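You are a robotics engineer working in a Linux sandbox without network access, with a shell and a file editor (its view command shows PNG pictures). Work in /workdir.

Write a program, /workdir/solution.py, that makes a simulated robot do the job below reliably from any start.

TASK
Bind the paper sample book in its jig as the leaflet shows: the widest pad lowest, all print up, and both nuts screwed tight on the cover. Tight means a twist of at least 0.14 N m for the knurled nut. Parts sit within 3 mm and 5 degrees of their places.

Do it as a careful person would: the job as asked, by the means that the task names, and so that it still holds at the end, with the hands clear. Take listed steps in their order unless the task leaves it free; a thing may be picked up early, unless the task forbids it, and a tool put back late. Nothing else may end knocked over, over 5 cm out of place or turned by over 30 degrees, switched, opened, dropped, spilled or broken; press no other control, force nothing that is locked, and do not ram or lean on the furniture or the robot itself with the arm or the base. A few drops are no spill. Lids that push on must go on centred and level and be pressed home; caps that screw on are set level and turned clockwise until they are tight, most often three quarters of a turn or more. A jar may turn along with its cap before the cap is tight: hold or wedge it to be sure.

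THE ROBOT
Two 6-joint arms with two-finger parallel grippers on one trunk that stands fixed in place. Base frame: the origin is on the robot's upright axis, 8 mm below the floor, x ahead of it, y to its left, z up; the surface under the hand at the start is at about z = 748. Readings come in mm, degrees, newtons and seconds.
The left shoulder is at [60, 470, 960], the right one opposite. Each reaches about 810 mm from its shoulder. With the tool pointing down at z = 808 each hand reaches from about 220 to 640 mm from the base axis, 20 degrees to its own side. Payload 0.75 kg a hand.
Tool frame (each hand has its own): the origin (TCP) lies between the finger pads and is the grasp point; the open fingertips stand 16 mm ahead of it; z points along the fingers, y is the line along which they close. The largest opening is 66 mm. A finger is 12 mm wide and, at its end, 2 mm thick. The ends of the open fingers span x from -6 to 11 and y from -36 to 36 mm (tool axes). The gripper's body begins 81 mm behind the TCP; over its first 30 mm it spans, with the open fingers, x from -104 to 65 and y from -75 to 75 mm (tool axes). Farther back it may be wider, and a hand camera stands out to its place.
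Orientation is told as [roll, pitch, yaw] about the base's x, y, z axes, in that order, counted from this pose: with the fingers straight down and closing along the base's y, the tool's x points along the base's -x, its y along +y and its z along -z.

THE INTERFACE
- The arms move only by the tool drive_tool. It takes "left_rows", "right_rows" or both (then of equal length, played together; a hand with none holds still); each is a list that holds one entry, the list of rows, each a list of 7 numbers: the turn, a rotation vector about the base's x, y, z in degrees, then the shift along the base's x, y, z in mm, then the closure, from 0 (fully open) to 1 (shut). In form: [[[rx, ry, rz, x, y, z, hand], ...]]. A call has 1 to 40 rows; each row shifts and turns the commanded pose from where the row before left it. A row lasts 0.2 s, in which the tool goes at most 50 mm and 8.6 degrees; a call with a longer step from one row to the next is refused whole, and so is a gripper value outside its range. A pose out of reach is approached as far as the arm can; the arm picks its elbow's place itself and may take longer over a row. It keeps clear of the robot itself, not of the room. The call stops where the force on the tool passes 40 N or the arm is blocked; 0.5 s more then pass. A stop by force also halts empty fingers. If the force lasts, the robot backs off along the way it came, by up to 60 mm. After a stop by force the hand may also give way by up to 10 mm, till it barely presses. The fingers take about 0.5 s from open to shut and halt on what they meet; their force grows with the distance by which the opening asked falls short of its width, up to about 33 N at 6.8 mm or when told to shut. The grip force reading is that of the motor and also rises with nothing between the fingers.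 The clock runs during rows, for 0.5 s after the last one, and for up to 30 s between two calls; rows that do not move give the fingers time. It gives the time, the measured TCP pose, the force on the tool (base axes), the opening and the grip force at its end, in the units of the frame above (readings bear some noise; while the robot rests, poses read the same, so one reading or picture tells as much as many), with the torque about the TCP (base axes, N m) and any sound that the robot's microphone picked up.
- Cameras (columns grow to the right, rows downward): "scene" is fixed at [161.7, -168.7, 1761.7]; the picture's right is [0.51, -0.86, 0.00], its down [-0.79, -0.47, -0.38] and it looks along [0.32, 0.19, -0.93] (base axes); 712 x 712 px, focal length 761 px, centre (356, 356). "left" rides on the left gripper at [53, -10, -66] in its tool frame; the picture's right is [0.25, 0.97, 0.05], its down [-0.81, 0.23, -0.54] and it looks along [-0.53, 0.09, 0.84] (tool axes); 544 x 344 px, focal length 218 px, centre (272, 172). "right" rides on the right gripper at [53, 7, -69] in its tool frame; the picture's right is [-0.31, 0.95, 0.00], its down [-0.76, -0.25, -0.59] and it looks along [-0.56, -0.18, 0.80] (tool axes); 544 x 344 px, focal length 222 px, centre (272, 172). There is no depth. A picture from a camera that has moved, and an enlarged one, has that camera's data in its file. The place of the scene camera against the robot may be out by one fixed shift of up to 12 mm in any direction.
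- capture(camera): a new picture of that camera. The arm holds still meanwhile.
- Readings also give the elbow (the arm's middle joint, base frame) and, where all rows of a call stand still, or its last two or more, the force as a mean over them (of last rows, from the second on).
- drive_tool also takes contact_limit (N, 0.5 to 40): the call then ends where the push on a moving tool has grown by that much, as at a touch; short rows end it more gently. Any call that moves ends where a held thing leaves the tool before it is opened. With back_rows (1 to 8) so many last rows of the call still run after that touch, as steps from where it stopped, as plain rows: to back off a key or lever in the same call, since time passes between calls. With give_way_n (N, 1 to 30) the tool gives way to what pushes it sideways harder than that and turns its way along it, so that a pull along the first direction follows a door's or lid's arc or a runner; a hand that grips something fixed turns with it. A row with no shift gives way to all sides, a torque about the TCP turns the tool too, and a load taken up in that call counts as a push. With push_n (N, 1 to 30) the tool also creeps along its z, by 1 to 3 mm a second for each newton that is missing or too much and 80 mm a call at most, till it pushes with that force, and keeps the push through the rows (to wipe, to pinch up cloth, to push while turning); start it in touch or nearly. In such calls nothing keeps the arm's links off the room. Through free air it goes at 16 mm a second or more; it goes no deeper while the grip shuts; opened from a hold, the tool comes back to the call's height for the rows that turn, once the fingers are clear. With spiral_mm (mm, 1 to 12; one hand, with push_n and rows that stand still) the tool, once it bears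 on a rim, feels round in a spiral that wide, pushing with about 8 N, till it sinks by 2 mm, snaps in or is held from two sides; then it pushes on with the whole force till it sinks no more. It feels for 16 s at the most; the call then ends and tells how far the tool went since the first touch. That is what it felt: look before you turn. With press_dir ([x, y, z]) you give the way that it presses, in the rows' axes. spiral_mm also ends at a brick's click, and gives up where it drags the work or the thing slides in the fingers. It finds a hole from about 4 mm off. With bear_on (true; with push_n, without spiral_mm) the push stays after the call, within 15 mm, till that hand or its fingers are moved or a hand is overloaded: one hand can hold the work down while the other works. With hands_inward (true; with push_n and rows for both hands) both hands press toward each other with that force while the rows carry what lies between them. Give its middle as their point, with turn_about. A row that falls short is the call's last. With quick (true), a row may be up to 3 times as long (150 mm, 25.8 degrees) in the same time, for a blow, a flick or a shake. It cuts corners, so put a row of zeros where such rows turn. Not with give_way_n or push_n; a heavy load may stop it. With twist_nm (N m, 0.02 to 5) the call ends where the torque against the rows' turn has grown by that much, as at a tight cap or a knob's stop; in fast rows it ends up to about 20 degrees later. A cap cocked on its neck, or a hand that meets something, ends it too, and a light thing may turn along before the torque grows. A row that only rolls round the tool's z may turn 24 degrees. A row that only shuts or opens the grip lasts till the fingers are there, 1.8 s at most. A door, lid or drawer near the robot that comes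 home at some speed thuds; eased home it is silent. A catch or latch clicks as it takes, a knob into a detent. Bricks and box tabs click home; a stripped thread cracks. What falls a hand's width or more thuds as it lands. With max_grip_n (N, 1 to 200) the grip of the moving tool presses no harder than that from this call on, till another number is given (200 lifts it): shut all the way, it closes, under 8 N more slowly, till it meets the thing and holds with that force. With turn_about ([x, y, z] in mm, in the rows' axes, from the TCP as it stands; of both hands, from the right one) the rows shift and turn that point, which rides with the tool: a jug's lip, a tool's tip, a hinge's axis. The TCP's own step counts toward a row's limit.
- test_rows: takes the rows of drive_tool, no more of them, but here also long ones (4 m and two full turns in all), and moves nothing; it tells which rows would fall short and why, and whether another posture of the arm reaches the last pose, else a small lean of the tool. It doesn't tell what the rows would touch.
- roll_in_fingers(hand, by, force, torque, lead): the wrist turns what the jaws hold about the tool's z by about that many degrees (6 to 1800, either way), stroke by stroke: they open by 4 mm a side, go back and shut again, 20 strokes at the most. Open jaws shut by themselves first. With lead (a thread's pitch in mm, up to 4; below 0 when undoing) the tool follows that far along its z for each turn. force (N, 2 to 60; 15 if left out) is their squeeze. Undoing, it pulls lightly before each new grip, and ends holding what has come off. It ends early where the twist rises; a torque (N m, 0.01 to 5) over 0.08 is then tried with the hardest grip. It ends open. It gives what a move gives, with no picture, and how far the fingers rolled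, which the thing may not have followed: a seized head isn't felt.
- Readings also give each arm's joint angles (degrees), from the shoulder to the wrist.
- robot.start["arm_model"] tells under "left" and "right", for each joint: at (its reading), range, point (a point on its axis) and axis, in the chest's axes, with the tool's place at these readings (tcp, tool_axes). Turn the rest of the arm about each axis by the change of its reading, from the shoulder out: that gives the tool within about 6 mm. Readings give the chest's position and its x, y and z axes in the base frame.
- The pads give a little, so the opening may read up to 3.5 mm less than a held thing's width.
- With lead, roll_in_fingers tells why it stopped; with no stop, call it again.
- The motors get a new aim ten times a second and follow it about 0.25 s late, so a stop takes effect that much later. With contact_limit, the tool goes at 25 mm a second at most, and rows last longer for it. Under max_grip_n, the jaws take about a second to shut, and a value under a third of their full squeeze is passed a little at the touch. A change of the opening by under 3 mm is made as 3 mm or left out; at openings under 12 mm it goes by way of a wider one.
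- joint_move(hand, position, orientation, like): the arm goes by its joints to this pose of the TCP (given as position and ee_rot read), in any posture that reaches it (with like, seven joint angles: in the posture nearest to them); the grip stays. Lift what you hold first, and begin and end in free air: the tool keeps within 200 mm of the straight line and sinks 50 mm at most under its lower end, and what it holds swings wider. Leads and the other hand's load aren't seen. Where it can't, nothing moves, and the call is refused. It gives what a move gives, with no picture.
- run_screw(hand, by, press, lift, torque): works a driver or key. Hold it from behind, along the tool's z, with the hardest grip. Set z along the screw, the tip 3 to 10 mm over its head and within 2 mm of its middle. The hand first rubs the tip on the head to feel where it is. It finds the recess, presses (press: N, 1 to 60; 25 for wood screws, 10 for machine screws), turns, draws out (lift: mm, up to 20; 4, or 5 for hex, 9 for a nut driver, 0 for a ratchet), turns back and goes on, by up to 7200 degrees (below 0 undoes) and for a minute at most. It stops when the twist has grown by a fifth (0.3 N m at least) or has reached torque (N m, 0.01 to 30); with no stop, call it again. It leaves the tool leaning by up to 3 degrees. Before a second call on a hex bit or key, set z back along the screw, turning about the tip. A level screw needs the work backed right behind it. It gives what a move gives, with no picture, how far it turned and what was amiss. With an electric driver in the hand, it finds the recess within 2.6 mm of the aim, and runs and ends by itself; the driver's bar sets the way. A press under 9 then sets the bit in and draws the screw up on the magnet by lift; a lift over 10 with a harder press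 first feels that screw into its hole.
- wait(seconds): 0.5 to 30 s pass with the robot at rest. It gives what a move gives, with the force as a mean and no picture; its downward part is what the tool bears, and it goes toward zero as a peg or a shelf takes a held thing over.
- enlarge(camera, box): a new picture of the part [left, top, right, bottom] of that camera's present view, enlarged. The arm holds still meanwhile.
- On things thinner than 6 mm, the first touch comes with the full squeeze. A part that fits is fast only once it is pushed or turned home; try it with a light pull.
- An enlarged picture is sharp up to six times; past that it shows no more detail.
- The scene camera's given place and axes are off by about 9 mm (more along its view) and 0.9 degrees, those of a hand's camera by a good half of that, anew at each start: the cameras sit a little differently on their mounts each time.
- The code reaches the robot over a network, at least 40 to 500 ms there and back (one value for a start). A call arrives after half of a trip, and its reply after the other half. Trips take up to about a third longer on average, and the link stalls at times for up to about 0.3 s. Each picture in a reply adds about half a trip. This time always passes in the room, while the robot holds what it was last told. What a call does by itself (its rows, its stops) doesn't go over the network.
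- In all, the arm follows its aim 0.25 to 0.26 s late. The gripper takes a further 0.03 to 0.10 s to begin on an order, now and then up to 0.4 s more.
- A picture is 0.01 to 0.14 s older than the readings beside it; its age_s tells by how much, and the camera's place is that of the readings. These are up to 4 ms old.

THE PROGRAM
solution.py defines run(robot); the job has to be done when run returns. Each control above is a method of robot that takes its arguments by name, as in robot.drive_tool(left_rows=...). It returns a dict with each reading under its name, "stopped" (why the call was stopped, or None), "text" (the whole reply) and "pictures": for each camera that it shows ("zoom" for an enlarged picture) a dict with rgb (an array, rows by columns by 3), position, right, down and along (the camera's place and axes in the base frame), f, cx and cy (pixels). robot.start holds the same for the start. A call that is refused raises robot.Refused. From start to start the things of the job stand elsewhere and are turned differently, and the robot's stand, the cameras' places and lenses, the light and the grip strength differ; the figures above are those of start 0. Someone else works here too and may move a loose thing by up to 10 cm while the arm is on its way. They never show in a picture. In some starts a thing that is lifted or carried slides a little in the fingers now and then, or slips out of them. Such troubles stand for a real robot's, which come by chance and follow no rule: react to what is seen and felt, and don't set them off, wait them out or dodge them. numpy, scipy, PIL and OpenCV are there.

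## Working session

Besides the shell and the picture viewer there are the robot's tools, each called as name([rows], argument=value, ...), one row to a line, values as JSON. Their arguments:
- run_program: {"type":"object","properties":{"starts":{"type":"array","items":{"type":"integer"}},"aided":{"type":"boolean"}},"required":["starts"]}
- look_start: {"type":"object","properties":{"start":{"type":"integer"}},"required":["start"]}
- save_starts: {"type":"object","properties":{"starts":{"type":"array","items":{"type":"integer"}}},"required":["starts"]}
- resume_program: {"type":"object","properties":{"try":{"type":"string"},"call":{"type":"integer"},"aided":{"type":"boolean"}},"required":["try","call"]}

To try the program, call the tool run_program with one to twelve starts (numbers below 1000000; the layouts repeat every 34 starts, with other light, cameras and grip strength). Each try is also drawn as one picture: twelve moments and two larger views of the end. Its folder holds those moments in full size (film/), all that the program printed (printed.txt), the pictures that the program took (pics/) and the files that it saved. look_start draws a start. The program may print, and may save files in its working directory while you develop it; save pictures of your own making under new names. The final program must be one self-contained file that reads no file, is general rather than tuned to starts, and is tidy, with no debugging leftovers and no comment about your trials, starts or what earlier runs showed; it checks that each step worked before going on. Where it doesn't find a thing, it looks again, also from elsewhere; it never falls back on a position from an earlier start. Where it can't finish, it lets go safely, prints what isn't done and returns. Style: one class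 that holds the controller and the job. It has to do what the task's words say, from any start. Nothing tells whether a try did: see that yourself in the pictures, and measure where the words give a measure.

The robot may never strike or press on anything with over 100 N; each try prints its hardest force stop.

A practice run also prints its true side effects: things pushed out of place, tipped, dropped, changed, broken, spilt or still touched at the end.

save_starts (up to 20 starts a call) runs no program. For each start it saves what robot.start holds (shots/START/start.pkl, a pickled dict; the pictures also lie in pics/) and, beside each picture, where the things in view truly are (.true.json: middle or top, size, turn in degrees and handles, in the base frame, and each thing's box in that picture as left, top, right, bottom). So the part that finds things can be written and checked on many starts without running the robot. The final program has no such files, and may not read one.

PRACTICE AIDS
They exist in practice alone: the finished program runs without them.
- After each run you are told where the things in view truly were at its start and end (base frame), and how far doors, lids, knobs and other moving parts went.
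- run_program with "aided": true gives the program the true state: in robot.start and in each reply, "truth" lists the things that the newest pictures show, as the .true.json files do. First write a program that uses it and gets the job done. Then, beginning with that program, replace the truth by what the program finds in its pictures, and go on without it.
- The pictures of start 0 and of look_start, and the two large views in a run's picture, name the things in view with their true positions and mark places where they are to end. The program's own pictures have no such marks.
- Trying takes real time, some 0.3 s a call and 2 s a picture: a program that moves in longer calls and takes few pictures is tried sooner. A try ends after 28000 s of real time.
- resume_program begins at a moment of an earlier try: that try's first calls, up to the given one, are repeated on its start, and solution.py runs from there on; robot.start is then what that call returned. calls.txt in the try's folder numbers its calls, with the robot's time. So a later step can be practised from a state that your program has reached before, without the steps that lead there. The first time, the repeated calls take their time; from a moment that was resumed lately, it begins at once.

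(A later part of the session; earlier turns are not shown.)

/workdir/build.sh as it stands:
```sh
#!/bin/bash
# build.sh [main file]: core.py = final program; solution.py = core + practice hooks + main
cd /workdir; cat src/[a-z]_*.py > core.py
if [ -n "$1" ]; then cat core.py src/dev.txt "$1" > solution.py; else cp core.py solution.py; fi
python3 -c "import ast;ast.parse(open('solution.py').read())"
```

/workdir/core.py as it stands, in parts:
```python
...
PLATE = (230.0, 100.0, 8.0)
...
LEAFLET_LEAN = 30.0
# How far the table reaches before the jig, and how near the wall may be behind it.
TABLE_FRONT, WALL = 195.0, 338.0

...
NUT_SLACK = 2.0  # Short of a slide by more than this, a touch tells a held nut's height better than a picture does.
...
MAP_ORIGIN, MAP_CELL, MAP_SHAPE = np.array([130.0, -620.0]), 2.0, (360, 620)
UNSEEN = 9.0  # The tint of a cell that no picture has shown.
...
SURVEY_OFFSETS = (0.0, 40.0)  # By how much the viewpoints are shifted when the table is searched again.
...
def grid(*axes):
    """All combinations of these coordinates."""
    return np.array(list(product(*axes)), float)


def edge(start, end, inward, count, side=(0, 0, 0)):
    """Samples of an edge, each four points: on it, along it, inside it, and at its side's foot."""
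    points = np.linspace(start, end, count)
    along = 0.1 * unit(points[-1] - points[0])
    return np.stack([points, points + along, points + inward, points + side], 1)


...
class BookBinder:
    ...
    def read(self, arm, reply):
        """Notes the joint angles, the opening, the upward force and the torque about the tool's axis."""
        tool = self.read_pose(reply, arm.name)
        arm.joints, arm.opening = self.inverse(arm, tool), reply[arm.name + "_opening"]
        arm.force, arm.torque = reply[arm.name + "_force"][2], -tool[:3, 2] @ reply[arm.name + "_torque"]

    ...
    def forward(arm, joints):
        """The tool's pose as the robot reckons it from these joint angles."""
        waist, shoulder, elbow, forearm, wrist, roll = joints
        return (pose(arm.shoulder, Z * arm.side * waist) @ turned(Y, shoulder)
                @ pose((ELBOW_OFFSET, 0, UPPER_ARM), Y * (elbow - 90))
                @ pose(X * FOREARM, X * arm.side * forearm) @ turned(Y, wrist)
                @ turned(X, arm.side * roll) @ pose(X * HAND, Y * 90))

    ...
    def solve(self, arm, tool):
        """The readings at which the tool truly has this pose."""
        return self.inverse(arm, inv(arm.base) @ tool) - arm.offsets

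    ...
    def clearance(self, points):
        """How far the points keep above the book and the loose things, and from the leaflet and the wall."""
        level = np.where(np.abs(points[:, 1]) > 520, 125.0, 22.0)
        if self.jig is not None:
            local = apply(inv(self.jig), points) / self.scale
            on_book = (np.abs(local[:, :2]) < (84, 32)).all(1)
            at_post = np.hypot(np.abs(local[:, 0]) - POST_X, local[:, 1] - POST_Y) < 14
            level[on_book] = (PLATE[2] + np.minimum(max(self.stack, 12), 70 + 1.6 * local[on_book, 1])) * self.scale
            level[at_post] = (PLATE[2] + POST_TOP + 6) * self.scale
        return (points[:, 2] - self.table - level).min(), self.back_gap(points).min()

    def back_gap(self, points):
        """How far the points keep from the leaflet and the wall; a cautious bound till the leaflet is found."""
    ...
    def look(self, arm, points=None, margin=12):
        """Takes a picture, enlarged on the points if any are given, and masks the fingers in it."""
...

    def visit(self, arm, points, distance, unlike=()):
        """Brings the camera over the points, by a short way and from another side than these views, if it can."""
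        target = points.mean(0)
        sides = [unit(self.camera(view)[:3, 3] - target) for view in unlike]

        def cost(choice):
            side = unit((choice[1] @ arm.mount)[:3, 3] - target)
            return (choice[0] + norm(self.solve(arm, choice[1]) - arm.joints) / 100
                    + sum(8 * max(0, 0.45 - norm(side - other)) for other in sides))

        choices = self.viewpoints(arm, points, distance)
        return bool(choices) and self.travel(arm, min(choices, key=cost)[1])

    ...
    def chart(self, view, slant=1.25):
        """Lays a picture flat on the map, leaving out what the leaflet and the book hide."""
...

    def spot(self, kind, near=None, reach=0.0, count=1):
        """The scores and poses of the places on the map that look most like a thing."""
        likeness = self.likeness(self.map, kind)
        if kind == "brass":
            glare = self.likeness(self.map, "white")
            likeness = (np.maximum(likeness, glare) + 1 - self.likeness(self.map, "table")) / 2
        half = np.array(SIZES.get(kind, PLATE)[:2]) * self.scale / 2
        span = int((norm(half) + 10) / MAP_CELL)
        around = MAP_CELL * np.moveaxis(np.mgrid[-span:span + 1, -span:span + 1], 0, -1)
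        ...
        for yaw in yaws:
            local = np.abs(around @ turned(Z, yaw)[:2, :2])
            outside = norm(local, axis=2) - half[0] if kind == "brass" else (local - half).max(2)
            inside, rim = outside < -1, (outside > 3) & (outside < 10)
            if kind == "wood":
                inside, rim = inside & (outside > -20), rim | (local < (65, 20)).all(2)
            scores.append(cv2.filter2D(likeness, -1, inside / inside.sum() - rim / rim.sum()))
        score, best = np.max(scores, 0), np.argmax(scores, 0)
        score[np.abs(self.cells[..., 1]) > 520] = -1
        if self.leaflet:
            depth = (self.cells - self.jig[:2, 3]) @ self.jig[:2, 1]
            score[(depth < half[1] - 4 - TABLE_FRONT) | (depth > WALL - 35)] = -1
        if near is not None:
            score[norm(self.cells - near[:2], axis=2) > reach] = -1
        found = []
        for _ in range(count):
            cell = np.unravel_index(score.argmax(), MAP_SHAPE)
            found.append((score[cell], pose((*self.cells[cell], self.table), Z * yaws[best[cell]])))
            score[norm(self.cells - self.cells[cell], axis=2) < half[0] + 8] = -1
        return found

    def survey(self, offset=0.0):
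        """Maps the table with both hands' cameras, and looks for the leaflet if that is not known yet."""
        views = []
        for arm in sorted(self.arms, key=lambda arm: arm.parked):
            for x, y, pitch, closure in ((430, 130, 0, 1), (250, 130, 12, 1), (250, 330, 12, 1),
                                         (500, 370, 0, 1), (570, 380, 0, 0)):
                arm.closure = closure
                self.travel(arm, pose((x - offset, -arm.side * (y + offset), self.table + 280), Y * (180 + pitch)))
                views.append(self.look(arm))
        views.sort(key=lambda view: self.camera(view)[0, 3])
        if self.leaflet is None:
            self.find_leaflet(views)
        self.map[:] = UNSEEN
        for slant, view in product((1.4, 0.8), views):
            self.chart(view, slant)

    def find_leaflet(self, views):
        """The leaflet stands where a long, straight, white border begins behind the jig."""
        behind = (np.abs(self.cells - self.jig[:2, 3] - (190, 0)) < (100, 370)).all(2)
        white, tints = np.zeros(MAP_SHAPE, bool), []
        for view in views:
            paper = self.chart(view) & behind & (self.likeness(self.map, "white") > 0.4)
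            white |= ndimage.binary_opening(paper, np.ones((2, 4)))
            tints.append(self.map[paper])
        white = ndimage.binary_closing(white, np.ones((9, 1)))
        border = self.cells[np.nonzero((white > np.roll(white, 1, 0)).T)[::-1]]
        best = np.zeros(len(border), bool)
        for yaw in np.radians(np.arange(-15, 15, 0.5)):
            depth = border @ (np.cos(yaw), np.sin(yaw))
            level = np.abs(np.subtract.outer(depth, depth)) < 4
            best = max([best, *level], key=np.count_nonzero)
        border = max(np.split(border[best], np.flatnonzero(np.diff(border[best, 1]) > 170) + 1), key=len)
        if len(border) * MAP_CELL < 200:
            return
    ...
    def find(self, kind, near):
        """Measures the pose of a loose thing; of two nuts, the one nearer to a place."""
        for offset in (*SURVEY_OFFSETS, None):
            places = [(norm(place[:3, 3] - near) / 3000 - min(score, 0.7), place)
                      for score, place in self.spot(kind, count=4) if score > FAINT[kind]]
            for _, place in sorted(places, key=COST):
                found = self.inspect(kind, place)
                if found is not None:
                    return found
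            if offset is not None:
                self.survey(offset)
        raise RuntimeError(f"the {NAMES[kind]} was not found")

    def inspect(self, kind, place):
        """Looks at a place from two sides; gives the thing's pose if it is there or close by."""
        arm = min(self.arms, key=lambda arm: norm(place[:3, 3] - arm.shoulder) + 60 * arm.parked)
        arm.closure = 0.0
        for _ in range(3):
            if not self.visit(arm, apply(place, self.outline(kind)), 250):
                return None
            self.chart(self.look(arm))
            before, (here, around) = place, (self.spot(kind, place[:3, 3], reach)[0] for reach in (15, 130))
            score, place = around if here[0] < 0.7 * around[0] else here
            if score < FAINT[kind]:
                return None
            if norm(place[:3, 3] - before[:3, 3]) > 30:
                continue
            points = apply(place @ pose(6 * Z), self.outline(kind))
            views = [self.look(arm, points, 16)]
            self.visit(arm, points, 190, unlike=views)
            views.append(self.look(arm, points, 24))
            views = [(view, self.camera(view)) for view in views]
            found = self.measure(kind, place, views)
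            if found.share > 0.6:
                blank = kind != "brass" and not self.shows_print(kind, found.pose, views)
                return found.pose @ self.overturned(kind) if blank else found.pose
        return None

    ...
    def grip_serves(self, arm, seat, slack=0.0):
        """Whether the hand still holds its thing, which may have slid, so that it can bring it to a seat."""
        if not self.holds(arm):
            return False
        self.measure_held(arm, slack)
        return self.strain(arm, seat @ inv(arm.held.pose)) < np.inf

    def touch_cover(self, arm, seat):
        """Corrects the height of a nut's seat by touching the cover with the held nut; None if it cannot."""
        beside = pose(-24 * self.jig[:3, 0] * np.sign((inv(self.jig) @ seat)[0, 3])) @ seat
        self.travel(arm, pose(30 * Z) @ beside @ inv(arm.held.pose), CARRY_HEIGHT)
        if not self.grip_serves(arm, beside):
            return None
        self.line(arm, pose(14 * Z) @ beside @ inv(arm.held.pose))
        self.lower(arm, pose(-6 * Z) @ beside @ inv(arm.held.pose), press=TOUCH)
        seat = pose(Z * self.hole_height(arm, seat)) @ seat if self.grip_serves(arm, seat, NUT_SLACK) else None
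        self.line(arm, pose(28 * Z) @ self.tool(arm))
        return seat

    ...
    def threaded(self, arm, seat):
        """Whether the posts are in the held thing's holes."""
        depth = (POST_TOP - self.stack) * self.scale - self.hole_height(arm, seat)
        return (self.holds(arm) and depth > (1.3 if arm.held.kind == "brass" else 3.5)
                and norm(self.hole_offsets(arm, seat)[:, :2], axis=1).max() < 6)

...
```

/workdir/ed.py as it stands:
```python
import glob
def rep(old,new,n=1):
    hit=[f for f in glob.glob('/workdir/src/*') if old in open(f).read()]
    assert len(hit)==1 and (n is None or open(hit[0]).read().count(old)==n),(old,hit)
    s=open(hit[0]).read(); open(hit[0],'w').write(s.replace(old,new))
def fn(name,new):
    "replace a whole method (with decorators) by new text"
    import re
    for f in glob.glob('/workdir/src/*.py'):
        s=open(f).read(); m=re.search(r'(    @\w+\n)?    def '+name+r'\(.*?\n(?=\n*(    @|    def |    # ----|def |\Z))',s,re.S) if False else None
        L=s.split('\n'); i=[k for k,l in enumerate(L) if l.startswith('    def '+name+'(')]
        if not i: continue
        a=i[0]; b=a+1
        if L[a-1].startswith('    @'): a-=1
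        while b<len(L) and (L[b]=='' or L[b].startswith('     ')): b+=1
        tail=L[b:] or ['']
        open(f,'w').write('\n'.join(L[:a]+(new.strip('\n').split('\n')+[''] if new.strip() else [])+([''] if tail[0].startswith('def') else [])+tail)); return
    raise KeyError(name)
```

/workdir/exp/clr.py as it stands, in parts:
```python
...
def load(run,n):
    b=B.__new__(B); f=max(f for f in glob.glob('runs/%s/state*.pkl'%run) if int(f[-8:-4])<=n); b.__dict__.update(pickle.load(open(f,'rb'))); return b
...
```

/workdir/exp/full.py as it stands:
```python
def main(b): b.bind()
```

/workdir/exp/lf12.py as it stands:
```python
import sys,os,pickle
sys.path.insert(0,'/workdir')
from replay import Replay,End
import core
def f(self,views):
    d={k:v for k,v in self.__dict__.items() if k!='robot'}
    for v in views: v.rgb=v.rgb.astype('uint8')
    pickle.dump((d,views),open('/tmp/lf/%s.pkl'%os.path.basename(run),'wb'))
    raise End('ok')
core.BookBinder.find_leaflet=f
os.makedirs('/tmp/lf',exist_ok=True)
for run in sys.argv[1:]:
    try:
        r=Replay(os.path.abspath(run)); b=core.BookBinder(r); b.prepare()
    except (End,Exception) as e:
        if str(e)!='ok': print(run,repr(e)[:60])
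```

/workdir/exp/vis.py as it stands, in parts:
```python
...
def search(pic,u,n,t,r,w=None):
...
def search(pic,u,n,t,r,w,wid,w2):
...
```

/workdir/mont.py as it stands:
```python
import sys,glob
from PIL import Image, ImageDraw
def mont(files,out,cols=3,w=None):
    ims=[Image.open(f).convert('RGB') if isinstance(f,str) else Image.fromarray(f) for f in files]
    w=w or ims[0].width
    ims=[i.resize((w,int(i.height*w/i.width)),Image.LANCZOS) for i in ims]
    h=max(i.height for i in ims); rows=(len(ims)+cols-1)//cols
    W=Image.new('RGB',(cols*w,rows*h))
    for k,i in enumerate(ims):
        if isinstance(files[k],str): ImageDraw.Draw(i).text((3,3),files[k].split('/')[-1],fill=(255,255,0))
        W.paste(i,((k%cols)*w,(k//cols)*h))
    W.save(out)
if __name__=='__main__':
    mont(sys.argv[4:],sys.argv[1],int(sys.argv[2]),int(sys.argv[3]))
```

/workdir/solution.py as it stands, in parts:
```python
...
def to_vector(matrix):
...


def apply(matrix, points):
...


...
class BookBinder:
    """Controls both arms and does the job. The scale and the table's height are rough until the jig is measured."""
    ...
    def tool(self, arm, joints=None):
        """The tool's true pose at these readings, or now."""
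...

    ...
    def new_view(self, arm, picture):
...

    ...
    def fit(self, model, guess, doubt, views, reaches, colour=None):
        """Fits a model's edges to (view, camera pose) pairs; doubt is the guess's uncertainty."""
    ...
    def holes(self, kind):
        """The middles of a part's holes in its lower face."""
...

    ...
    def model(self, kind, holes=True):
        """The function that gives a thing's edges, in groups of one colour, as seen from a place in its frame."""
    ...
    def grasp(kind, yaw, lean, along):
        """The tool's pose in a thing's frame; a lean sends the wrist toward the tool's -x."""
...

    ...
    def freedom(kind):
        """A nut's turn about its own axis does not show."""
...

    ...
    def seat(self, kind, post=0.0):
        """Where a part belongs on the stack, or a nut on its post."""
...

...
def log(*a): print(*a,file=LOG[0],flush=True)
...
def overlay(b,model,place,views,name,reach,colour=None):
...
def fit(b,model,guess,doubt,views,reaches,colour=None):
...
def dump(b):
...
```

View /workdir/pics/a.png

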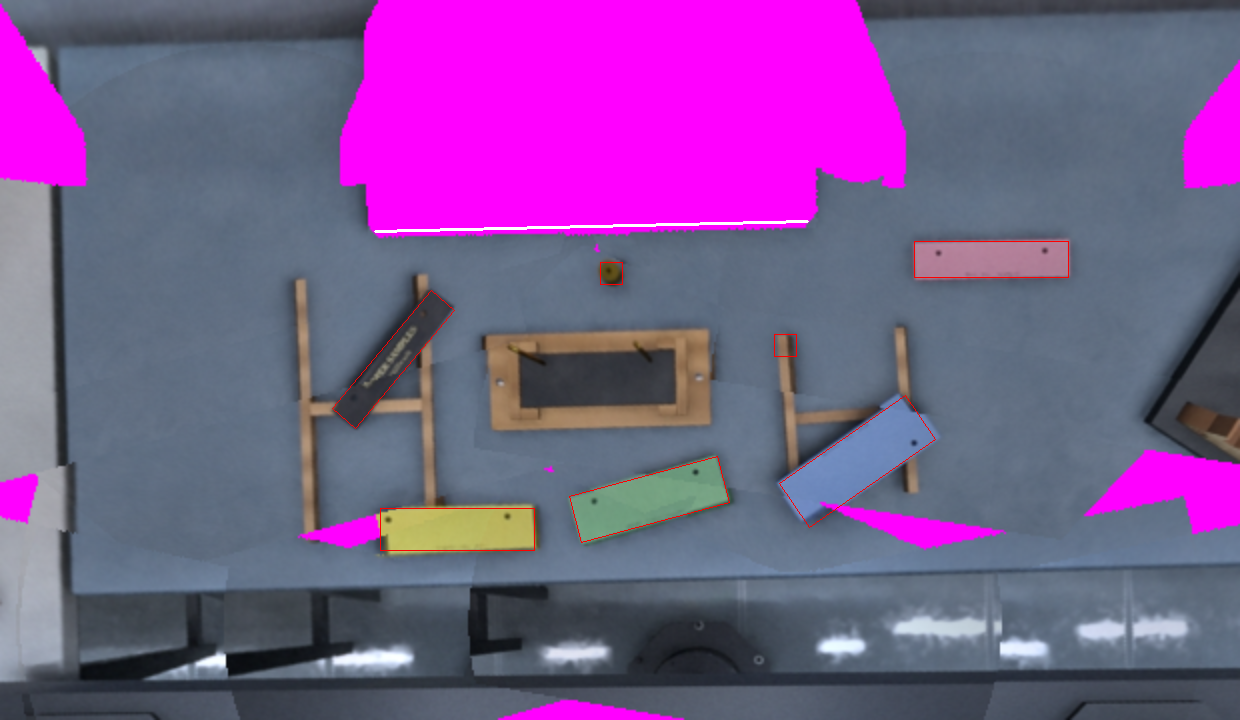

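```bash
cd /workdir; ls runs/057_start334/state*; cat > exp/n334.py <<'E'
import sys,pickle,glob,json
sys.path[:0]=['/workdir']
import solution as S
from solution import *
S.BookBinder.fit=S._fit
b=BookBinder.__new__(BookBinder); b.__dict__.update(pickle.load(open(sorted(glob.glob('runs/057_start334/state*'))[5],'rb')))
arm=b.arms[0]; d='runs/056_start334/pics/'
held=inv(b.grasp('brass',0,15,0)); ims=[]
for n in (494,496,506,513,524,529,546):
    p=json.load(open(d+'%d_zoom.json'%n)); p['rgb']=np.array(Image.open(d+'%d_zoom.png'%n).convert('RGB'))
    v=b.new_view(arm,p); V=[(v,arm.mount@arm.mount_error)]; doubt=b.freedom('brass')*(5,1,3,3,5,1)
    F=[b.fit(b.model('brass'),held,doubt,V,r) for r in ((2,1,1),(10,6,3,1.5,1,1))]
    f=max(F,key=lambda f:f.hits); ch=to_vector(inv(held)@f.pose); old=held
    if f.share>.45 and (n<500 or norm(ch/(1,1,1,3,3,3))>2): held=f.pose
    hole=lambda h:apply(inv(b.seat('brass',-55))@b.tool(arm,v.joints)@h,b.holes('brass'))[0]
    print(n,[(round(f.share,2),f.hits) for f in F],'change',ch,'hole old',hole(old),'new',hole(f.pose),'taken',held is not old)
    overlay(b,b.model('brass'),f.pose,V,'/tmp/o%d.jpg'%n,1)
E
python3 exp/n334.py | sed 's/np.float64//g; s/np.int64//g'; python3 mont.py pics/a.png 4 440 /tmp/o4*.jpg /tmp/o5*.jpg
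```

```text
runs/057_start334/state0115.pkl
runs/057_start334/state0191.pkl
runs/057_start334/state0252.pkl
runs/057_start334/state0320.pkl
runs/057_start334/state0380.pkl
runs/057_start334/state0443.pkl
runs/057_start334/state0856.pkl
runs/057_start334/state1084.pkl
494 [((1.0), (79.0)), ((1.0), (79.0))] change [-0.51  0.21  1.88  0.33  0.06  0.  ] hole old [-280.62  -57.78  -18.28] new [-280.39  -57.25  -16.41] taken True
496 [((0.89), (70.0)), ((0.89), (70.0))] change [ 0.04 -0.04 -0.01 -0.14 -0.3  -0.  ] hole old [22.96  0.5  31.84] new [23.01  0.52 31.83] taken True
506 [((0.87), (69.0)), ((0.87), (69.0))] change [-0.62  0.17  1.75  0.73  1.74  0.  ] hole old [24.45  0.66 -3.69] new [24.12  0.1  -1.94] taken False
513 [((0.85), (67.0)), ((0.85), (67.0))] change [-0.53  0.01  1.67 -0.12  1.4   0.  ] hole old [-1.32 -0.19 27.89] new [-1.47 -0.71 29.56] taken False
524 [((0.87), (67.0)), ((0.88), (68.0))] change [ 0.22  0.3   2.19  1.3  -1.84  0.  ] hole old [-0.17  2.03  1.65] new [-0.42  2.3   3.84] taken True
529 [((0.82), (59.0)), ((0.86), (62.0))] change [  4.29  -0.08  -1.3    0.51 -13.4   -0.  ] hole old [-5.17 -0.13 19.41] new [-4.02  3.99 18.06] taken True
546 [((0.74), (53.0)), ((0.74), (53.0))] change [ 0.02 -0.05  4.12 -1.85  4.79 -0.  ] hole old [-0.22  1.06  0.53] new [-0.19  1.05  4.65] taken True
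```

View /workdir/pics/a.png

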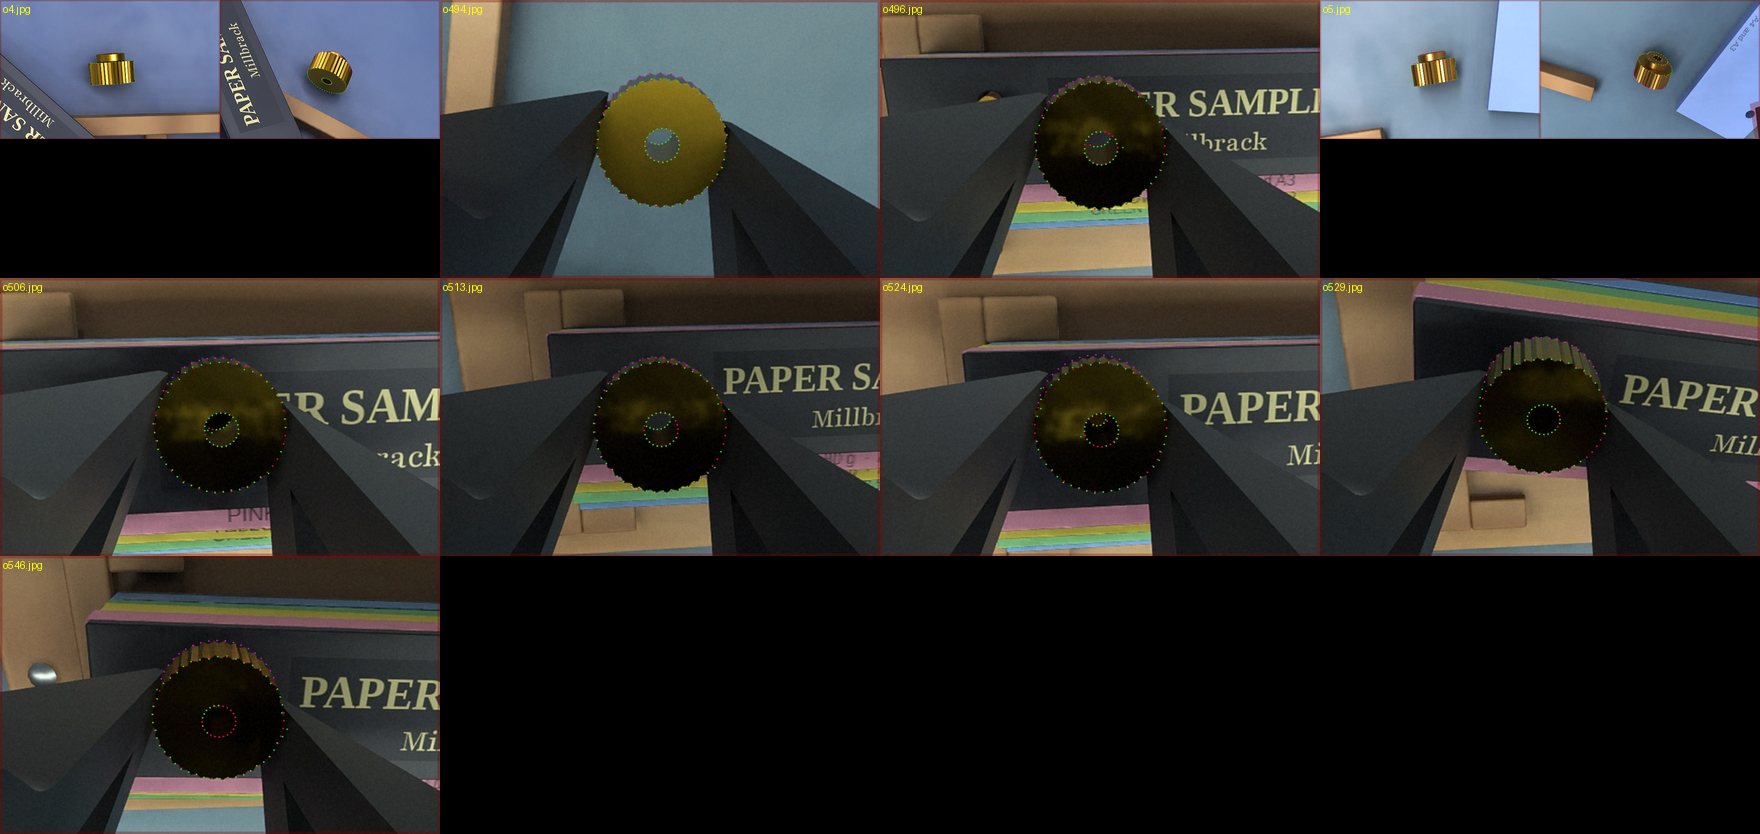

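```bash
cd /workdir; awk '/TOUCH/{c++} c==1' runs/057_start334/log.txt | head -24 | cut -c1-130; cat > exp/thr.py <<'E'
import re,glob,pickle,sys,numpy as np
sys.path.insert(0,'/workdir')
rows=[]
for f in sorted(glob.glob('runs/04[1-9]*/log.txt')+glob.glob('runs/05[1-9]*/log.txt')+glob.glob('runs/06*/log.txt')):
    L=open(f,errors='ignore').read().split('\n')
    if not any('TOUCH' in l for l in L): continue
    try: R=pickle.load(open(f[:-7]+'rec.pkl','rb'))
    except Exception: continue
    if 'left' not in R[0][2]['pictures']: continue
    fits={}; ev=[]
    for l in L:
        m=re.match(r'\[(\d+) \d+s\] +(.*)',l)
        if not m: continue
        n,t=int(m.group(1)),m.group(2)
        k=re.match(r'fit \d+ measure_held share (\S+) hits (\d+) moved \[(.*)\]',t)
        if k:
            e=(int(k.group(2)),float(k.group(1)),np.array(k.group(3).split(),float))
            if n in fits:
                if e[0]>fits[n][0]: fits[n]=e
            else: fits[n]=e; ev.append((n,'fit'))
        elif t.startswith(('TOUCH','ENGAGED')): ev.append((n,t))
        elif t.startswith('holes'): ev.append((n,'h',np.array(re.search(r'\[(.*?)\]',t).group(1).split(),float),t.split()[-1]))
    on=False
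    for i,e in enumerate(ev):
        size=lambda v:np.linalg.norm(v/(1,1,1,3,3,3))
        if e[1].startswith('TOUCH'):
            on=True; v=fits[[x for x in ev[:i] if x[1]=='fit'][-1][0]][2]; t0=v[2]; ref=0 if size(v)>2 else v[2]; acc=0; hov=0
        elif e[1].startswith('ENG'): on=False
        elif on and e[1]=='fit':
            v=fits[e[0]][2]
            if ev[i-1][1]=='h' and ev[i-1][3]=='lower':
                T=R[e[0]][2]['truth']; c=[t['centre'] for t in T if t['name']=='front cover']; 
                j=e[0]-1; name=list(R[j][1])[0][:-5]; p=np.array(R[j][2][name+'_position'])
                N=sorted([t['centre'] for t in T if t['name']=='knurled nut'],key=lambda c:np.linalg.norm(c-p))
                rows.append((f[5:-8],e[0],N[0][2]-c[0][2] if c and N else -1,-ev[i-1][2][2]+acc,t0,hov,v[2]+acc-ref,-ev[i-1][2][2]-(v[2] if size(v)>2 else 0)))
            else: hov=v[2]+acc-ref
            if size(v)>2: acc+=v[2]
A=np.array([r[2:] for r in rows]); print(len(A),dict(zip(*[x.tolist() for x in np.unique(A[:,0],return_counts=True)])))
np.set_printoptions(precision=1,suppress=True,linewidth=200)
for nm,m in(('on',(A[:,0]<=14)&(A[:,0]>9)),('off',A[:,0]>14)):
    print(nm,m.sum())
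    for k,x in(('hand depth',A[m,1]),('change at touch',A[m,2]),('hover vs touch',A[m,3]),('post vs touch',A[m,4]),('post vs hover',A[m,4]-A[m,3]),('both measured',A[m,1]-A[m,4]),('old rule',A[m,5])): print('  ',k,np.sort(x)[:6],np.median(x).round(1),np.sort(x)[-6:])
pickle.dump(rows,open('/tmp/thr.pkl','wb'))
E
python3 exp/thr.py
```

```text
[475 754s] TOUCH -1.8
[478 756s] POST [1.2 0.6]
[478 756s] POSTS [1.03 0.86 0.   0.   0.   0.  ]
[479 758s]      holes [-1.89  0.8  22.96] lag2 0.02 Fz -0.3 follow
[480 758s]   fit 404 measure_held share 0.89 hits 70 moved [-0.24 -0.01 -0.08  0.02  1.25 -0.  ]
[480 758s]   fit 405 measure_held share 0.89 hits 70 moved [-0.23 -0.01 -0.06 -0.01  1.26  0.  ]
[481 760s]      holes [-0.71  0.02 15.83] lag2 0.30 Fz 1.4 follow
[482 761s]      holes [ 1.4  -1.95 15.29] lag2 0.14 Fz 3.0 lower
[483 762s]      holes [ 1.42 -1.79 12.99] lag2 0.24 Fz 1.9 lower
[484 764s]      holes [-0.02 -0.88  9.3 ] lag2 0.15 Fz 2.8 lower
[485 765s]      holes [-0.13  0.56  5.53] lag2 0.21 Fz 1.8 lower
[486 766s]      holes [0.21 0.75 3.73] lag2 0.17 Fz 2.4 lower
[487 767s]      holes [0.44 0.64 0.65] lag2 0.28 Fz 2.5 lower
[488 769s]      holes [0.86 0.17 0.04] lag2 0.17 Fz 4.3 lower
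[489 770s]      holes [-0.07  0.28 -2.73] lag2 0.63 Fz 9.9 lower
[490 771s]      holes [-0.06  0.16 -2.75] lag2 -0.31 Fz 6.9 lower
[491 771s]   fit 406 measure_held share 0.74 hits 58 moved [ 0.53  0.17  0.64  0.6  -2.05  0.  ]
[491 771s]   fit 407 measure_held share 0.76 hits 59 moved [ 0.53  0.18  0.64  0.64 -2.08  0.  ]
[491 771s] ENGAGED True
[500 782s]   fit 410 check_seat share 0.96 hits 137 moved [ 0.49  1.39  1.65 -1.2  -0.5  -0.  ]
[500 782s] SEAT brass [ 0.23  1.17  4.58 -1.2  -0.5   0.02]
[500 782s] TIGHTEN -55.0 2
[516 818s] TURN l lean 0 n 67 step 5 T 5 0 2 4 5 6 5 | seen [ 0.1  0.2 -0.3] [-0.1 0.4 -3.0 F10 T-0.05] [-0.3 0.2 -4.0 F5 T0.05] [
[530 845s] TURN l lean 0 n 67 step 5 T 3 1 5 1 1 4 | seen [ 0.   0.5 -0.3] [-0.2 0.6 -2.2 F3 T0.02] [-0.3 0.7 -2.7 F7 T0.03] [-0.1
82 {-1.0: 12, 12.0: 19, 13.0: 26, 14.0: 12, 15.0: 2, 16.0: 7, 17.0: 4}
on 57
   hand depth [1.3 1.8 1.9 2.2 2.4 2.4] 3.3 [4.  4.2 4.3 4.5 4.6 5. ]
   change at touch [-0.6 -0.5 -0.5 -0.3 -0.3 -0.2] 0.1 [0.4 0.7 0.7 0.7 0.9 0.9]
   hover vs touch [-2.5 -1.3 -0.5 -0.4 -0.4 -0.4] -0.1 [0.2 0.2 0.2 0.2 0.2 0.3]
   post vs touch [-2.1 -1.  -0.6 -0.2 -0.2 -0.1] 0.4 [0.9 0.9 0.9 1.1 1.5 2. ]
   post vs hover [-0.2 -0.1 -0.   0.   0.1  0.1] 0.5 [0.9 0.9 1.2 1.2 1.5 1.9]
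   both measured [1.2 1.3 1.6 1.8 1.9 1.9] 3.0 [3.7 3.7 3.8 3.8 3.8 3.9]
   old rule [1.8 1.8 1.9 2.2 2.4 2.4] 3.3 [4.  4.  4.2 4.3 4.5 5. ]
off 13
   hand depth [-0.5 -0.3 -0.3 -0.3 -0.2 -0. ] 0.0 [0.  0.1 0.1 0.2 0.4 0.6]
   change at touch [-0.5 -0.2 -0.1 -0.1 -0.1  0.1] 0.1 [0.2 0.2 0.3 0.6 0.7 2.6]
   hover vs touch [-0.8 -0.4 -0.2 -0.2 -0.1 -0.1] -0.1 [0.1 0.1 0.2 0.2 0.3 0.3]
   post vs touch [-0.2 -0.2 -0.1 -0.1 -0.1 -0.1] 0.1 [0.2 0.4 0.4 0.5 0.5 0.5]
   post vs hover [-0.2 -0.1 -0.   0.   0.1  0.1] 0.2 [0.2 0.3 0.3 0.5 0.5 0.6]
   both measured [-1.  -0.5 -0.5 -0.3 -0.3 -0.2] -0.1 [-0.1  0.   0.1  0.2  0.3  0.7]
   old rule [-0.5 -0.3 -0.3 -0.3 -0.2 -0. ] 0.0 [0.  0.1 0.1 0.2 0.4 0.4]
```

```bash
cd /workdir && python3 - <<'E'
from ed import *
rep("@ seat if self.grip_serves(arm, seat, NUT_SLACK) else None","@ seat if self.grip_serves(arm, seat) else None")
rep('(1.3 if arm.held.kind == "brass" else 3.5)','(1.0 if arm.held.kind == "brass" else 3.5)')
rep('''        score[np.abs(self.cells[..., 1]) > 520] = -1
        if self.leaflet:
            depth = (self.cells - self.jig[:2, 3]) @ self.jig[:2, 1]
            score[(depth < half[1] - 4 - TABLE_FRONT) | (depth > WALL - 35)] = -1
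''','''        score[~self.work_area(half[1] - 4)] = -1
''')
rep('''    def spot(self, kind, near=None''','''    def work_area(self, margin):
        """The cells of the map where a loose thing may lie, this far from the table's front edge."""
        area = np.abs(self.cells[..., 1]) <= TABLE_SIDE
        if self.leaflet:
            depth = (self.cells - self.jig[:2, 3]) @ self.jig[:2, 1]
            area &= (margin - TABLE_FRONT < depth) & (depth < WALL - 35)
        return area

    def spot(self, kind, near=None''')
rep("np.abs(points[:, 1]) > 520,","np.abs(points[:, 1]) > TABLE_SIDE,")
rep('''# How far the table reaches before the jig, and how near the wall may be behind it.
TABLE_FRONT, WALL = 195.0, 338.0''','''# How far the work's table reaches to each side and before the jig, and how near the wall may be behind the jig.
TABLE_SIDE, TABLE_FRONT, WALL = 520.0, 195.0, 338.0''')
rep('''        for slant, view in product((1.4, 0.8), views):
            self.chart(view, slant)
''','''        for slant, view in product((1.4, 0.8), views):
            self.chart(view, slant)
        if self.leaflet:
            self.fill_gaps()

    def fill_gaps(self):
        """Looks into the patches of the table that the fingers or the leaflet have hidden, the largest first."""
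        ground = np.dstack([self.cells, np.full(MAP_SHAPE, self.table)])
        on_plate = (np.abs(apply(inv(self.jig), ground)) < np.divide(PLATE, 2))[..., :2].all(2)
        wanted = self.work_area(0) & ~on_plate & (self.back_gap(ground.reshape(-1, 3)) > 8).reshape(MAP_SHAPE)
        for _ in range(8):
            radius = MAP_CELL * ndimage.distance_transform_edt(wanted & (self.map[..., 0] == UNSEEN))
            if radius.max() < 5:
                break
            middle = ground[np.unravel_index(radius.argmax(), MAP_SHAPE)]
            arm = self.onlooker(middle)
            if self.visit(arm, middle + grid((-40, 0, 40), (-40, 0, 40), (0,)), 250):
                self.chart(self.look(arm))
            wanted &= norm(ground - middle, axis=2) > 40
''')
rep('''    def visit(self, arm, points''','''    def onlooker(self, point):
        """The arm that is handiest for a look at a point; its next move opens its fingers."""
        arm = min(self.arms, key=lambda arm: norm(point - arm.shoulder) + 60 * arm.parked)
        arm.closure = 0.0
        return arm

    def visit(self, arm, points''')
rep('''        arm = min(self.arms, key=lambda arm: norm(place[:3, 3] - arm.shoulder) + 60 * arm.parked)
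        arm.closure = 0.0
        for _ in range(3):''','''        arm = self.onlooker(place[:3, 3])
        for _ in range(3):''')
rep('''        for offset in (*SURVEY_OFFSETS, None):
            places''','''        for count, offset in zip((3, 5, 9), (*SURVEY_OFFSETS, None)):
            places''')
rep("self.spot(kind, count=4)","self.spot(kind, count=count)")
E
./build.sh exp/full.py; python3 exp/lf12.py runs/057_start334 runs/054_start15 runs/054_start29; cat > exp/fg.py <<'E'
"""fill_gaps on recorded surveys, with made-up grey pictures"""
import sys,os,pickle,glob
sys.path[:0]=['/workdir']
from core import *
for f in sorted(glob.glob('/tmp/lf/*.pkl'))[::-3]:
    d,views=pickle.load(open(f,'rb'))
    for v in views: v.rgb=v.rgb.astype('float32')
    b=BookBinder.__new__(BookBinder); b.__dict__.update(d)
    b.find_leaflet(views); b.map[:] = UNSEEN
    for slant, view in product((1.4, 0.8), views): b.chart(view, slant)
    def travel(arm,goal,h=0): arm.joints=b.solve(arm,goal); arm.opening=66; return True
    def capture(camera):
        arm=b.arms[camera=='right']; C=b.forward(arm,arm.joints)@arm.mount; w=arm.wide
        rgb=np.exp(arm.table_tint@inv(np.array([[1,.5,1/3],[-1,.5,1/3],[0,-1,1/3]])))-6
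        return {'pictures':{camera:dict(rgb=w.rgb*0+rgb,f=w.focal,cx=272,cy=172,position=C[:3,3],right=C[:3,0],down=C[:3,1],along=C[:3,2])}}
    b.travel=travel; b.robot=Record(capture=capture); L=[]; vis=b.visit
    def visit(arm,p,dist): r=vis(arm,p,dist); L.append('%d,%d%s'%(*p.mean(0)[:2],'' if r else '!')); return r
    b.visit=visit; b.fill_gaps()
    g=np.dstack([b.cells,np.full(MAP_SHAPE,b.table)]); w=b.work_area(0)&(b.back_gap(g.reshape(-1,3))>8).reshape(MAP_SHAPE)&(b.map[...,0]==UNSEEN)
    r=2*ndimage.distance_transform_edt(w); print(f[12:-4],*L,'| left r %.0f at'%r.max(),b.cells[np.unravel_index(r.argmax(),MAP_SHAPE)])
E
timeout 500 python3 exp/fg.py
```

```text
start334 712,-240 356,-506 678,266 314,270 | left r 4 at [ 342. -216.]
start6 750,250 | left r 2 at [ 566. -240.]
start23 730,-230 322,-288 | left r 4 at [ 324. -378.]
start12 740,228 718,-246 346,240 630,-30 366,510 340,-274 406,44 816,192 | left r 4 at [ 800. -228.]
start226 718,-256 | left r 4 at [326. 330.]
start223 770,-236 752,300 | left r 2 at [ 646. -148.]
start220 762,-234 730,286 342,498 302,350 | left r 3 at [ 320. -274.]
start217 752,236 | left r 2 at [606.  -4.]
start215 696,-288 | left r 2 at [ 566. -178.]
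start212 328,-264 756,270 712,-268 | left r 2 at [606. 174.]
start201 336,-310 740,282 | left r 2 at [582. -20.]
start209 750,-254 350,294 | left r 3 at [ 764. -156.]
start205 716,-262 320,-336 716,238 358,244 318,-432 414,110 320,-516 | left r 2 at [618. -20.]
start202 726,248 342,294 752,164 722,-266 | left r 2 at [ 584. -246.]
start20 388,-490 758,238 756,130 328,-346 | left r 2 at [326. 266.]
start30 780,224 744,-274 354,-310 416,508 848,256 382,262 | left r 4 at [826. 160.]
start22 716,-246 | left r 4 at [674. -86.]
start117 754,-262 382,-506 336,318 682,-304 | left r 2 at [626.  12.]
```

```bash
cd /workdir && ls && wc -l src/*.py && cat build.sh && diff -r src src_055 | head -200
```

```text
L
build.sh
core.py
ed.py
eng.py
exp
mont.py
pics
plot.py
rec.py
replay.py
runs
shots
solution.py
src
src_037
src_040
src_044
src_047
src_049
src_050
src_052
src_054
src_055
start0
summ.py
tools_truth.py
tr.py
truth.py
  156 src/a_head.py
  269 src/b_arm.py
  229 src/c_see.py
   87 src/d_fit.py
  177 src/e_cal.py
  447 src/f_pick.py
  294 src/g_bind.py
   42 src/h_job.py
 1701 total
#!/bin/bash
# build.sh [main file]: core.py = final program; solution.py = core + practice hooks + main
cd /workdir; cat src/[a-z]_*.py > core.py
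if [ -n "$1" ]; then cat core.py src/dev.txt "$1" > solution.py; else cp core.py solution.py; fi
python3 -c "import ast;ast.parse(open('solution.py').read())"
diff -r src/a_head.py src_055/a_head.py
61,62c61,62
< # How far the work's table reaches to each side and before the jig, and how near the wall may be behind the jig.
< TABLE_SIDE, TABLE_FRONT, WALL = 520.0, 195.0, 338.0
---
> # How far the table reaches before the jig, and how near the wall may be behind it.
> TABLE_FRONT, WALL = 195.0, 338.0
diff -r src/b_arm.py src_055/b_arm.py
106c106
<         level = np.where(np.abs(points[:, 1]) > TABLE_SIDE, 125.0, 22.0)
---
>         level = np.where(np.abs(points[:, 1]) > 520, 125.0, 22.0)
diff -r src/c_see.py src_055/c_see.py
70,75d69
<     def onlooker(self, point):
<         """The arm that is handiest for a look at a point; its next move opens its fingers."""
<         arm = min(self.arms, key=lambda arm: norm(point - arm.shoulder) + 60 * arm.parked)
<         arm.closure = 0.0
<         return arm
< 
135,142d128
<     def work_area(self, margin):
<         """The cells of the map where a loose thing may lie, this far from the table's front edge."""
<         area = np.abs(self.cells[..., 1]) <= TABLE_SIDE
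<         if self.leaflet:
<             depth = (self.cells - self.jig[:2, 3]) @ self.jig[:2, 1]
<             area &= (margin - TABLE_FRONT < depth) & (depth < WALL - 35)
<         return area
< 
162c148,151
<         score[~self.work_area(half[1] - 4)] = -1
---
>         score[np.abs(self.cells[..., 1]) > 520] = -1
>         if self.leaflet:
>             depth = (self.cells - self.jig[:2, 3]) @ self.jig[:2, 1]
>             score[(depth < half[1] - 4 - TABLE_FRONT) | (depth > WALL - 35)] = -1
187,203d175
<         if self.leaflet:
<             self.fill_gaps()
< 
<     def fill_gaps(self):
<         """Looks into the patches of the table that the fingers or the leaflet have hidden, the largest first."""
<         ground = np.dstack([self.cells, np.full(MAP_SHAPE, self.table)])
<         on_plate = (np.abs(apply(inv(self.jig), ground)) < np.divide(PLATE, 2))[..., :2].all(2)
<         wanted = self.work_area(0) & ~on_plate & (self.back_gap(ground.reshape(-1, 3)) > 8).reshape(MAP_SHAPE)
<         for _ in range(8):
<             radius = MAP_CELL * ndimage.distance_transform_edt(wanted & (self.map[..., 0] == UNSEEN))
<             if radius.max() < 5:
<                 break
<             middle = ground[np.unravel_index(radius.argmax(), MAP_SHAPE)]
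<             arm = self.onlooker(middle)
<             if self.visit(arm, middle + grid((-40, 0, 40), (-40, 0, 40), (0,)), 250):
<                 self.chart(self.look(arm))
<             wanted &= norm(ground - middle, axis=2) > 40
diff -r src/f_pick.py src_055/f_pick.py
5c5
<         for count, offset in zip((3, 5, 9), (*SURVEY_OFFSETS, None)):
---
>         for offset in (*SURVEY_OFFSETS, None):
7c7
<                       for score, place in self.spot(kind, count=count) if score > FAINT[kind]]
---
>                       for score, place in self.spot(kind, count=4) if score > FAINT[kind]]
18c18,19
<         arm = self.onlooker(place[:3, 3])
---
>         arm = min(self.arms, key=lambda arm: norm(place[:3, 3] - arm.shoulder) + 60 * arm.parked)
>         arm.closure = 0.0
diff -r src/g_bind.py src_055/g_bind.py
76c76
<         seat = pose(Z * self.hole_height(arm, seat)) @ seat if self.grip_serves(arm, seat) else None
---
>         seat = pose(Z * self.hole_height(arm, seat)) @ seat if self.grip_serves(arm, seat, NUT_SLACK) else None
91c91
<         return (self.holds(arm) and depth > (1.0 if arm.held.kind == "brass" else 3.5)
---
>         return (self.holds(arm) and depth > (1.3 if arm.held.kind == "brass" else 3.5)
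```

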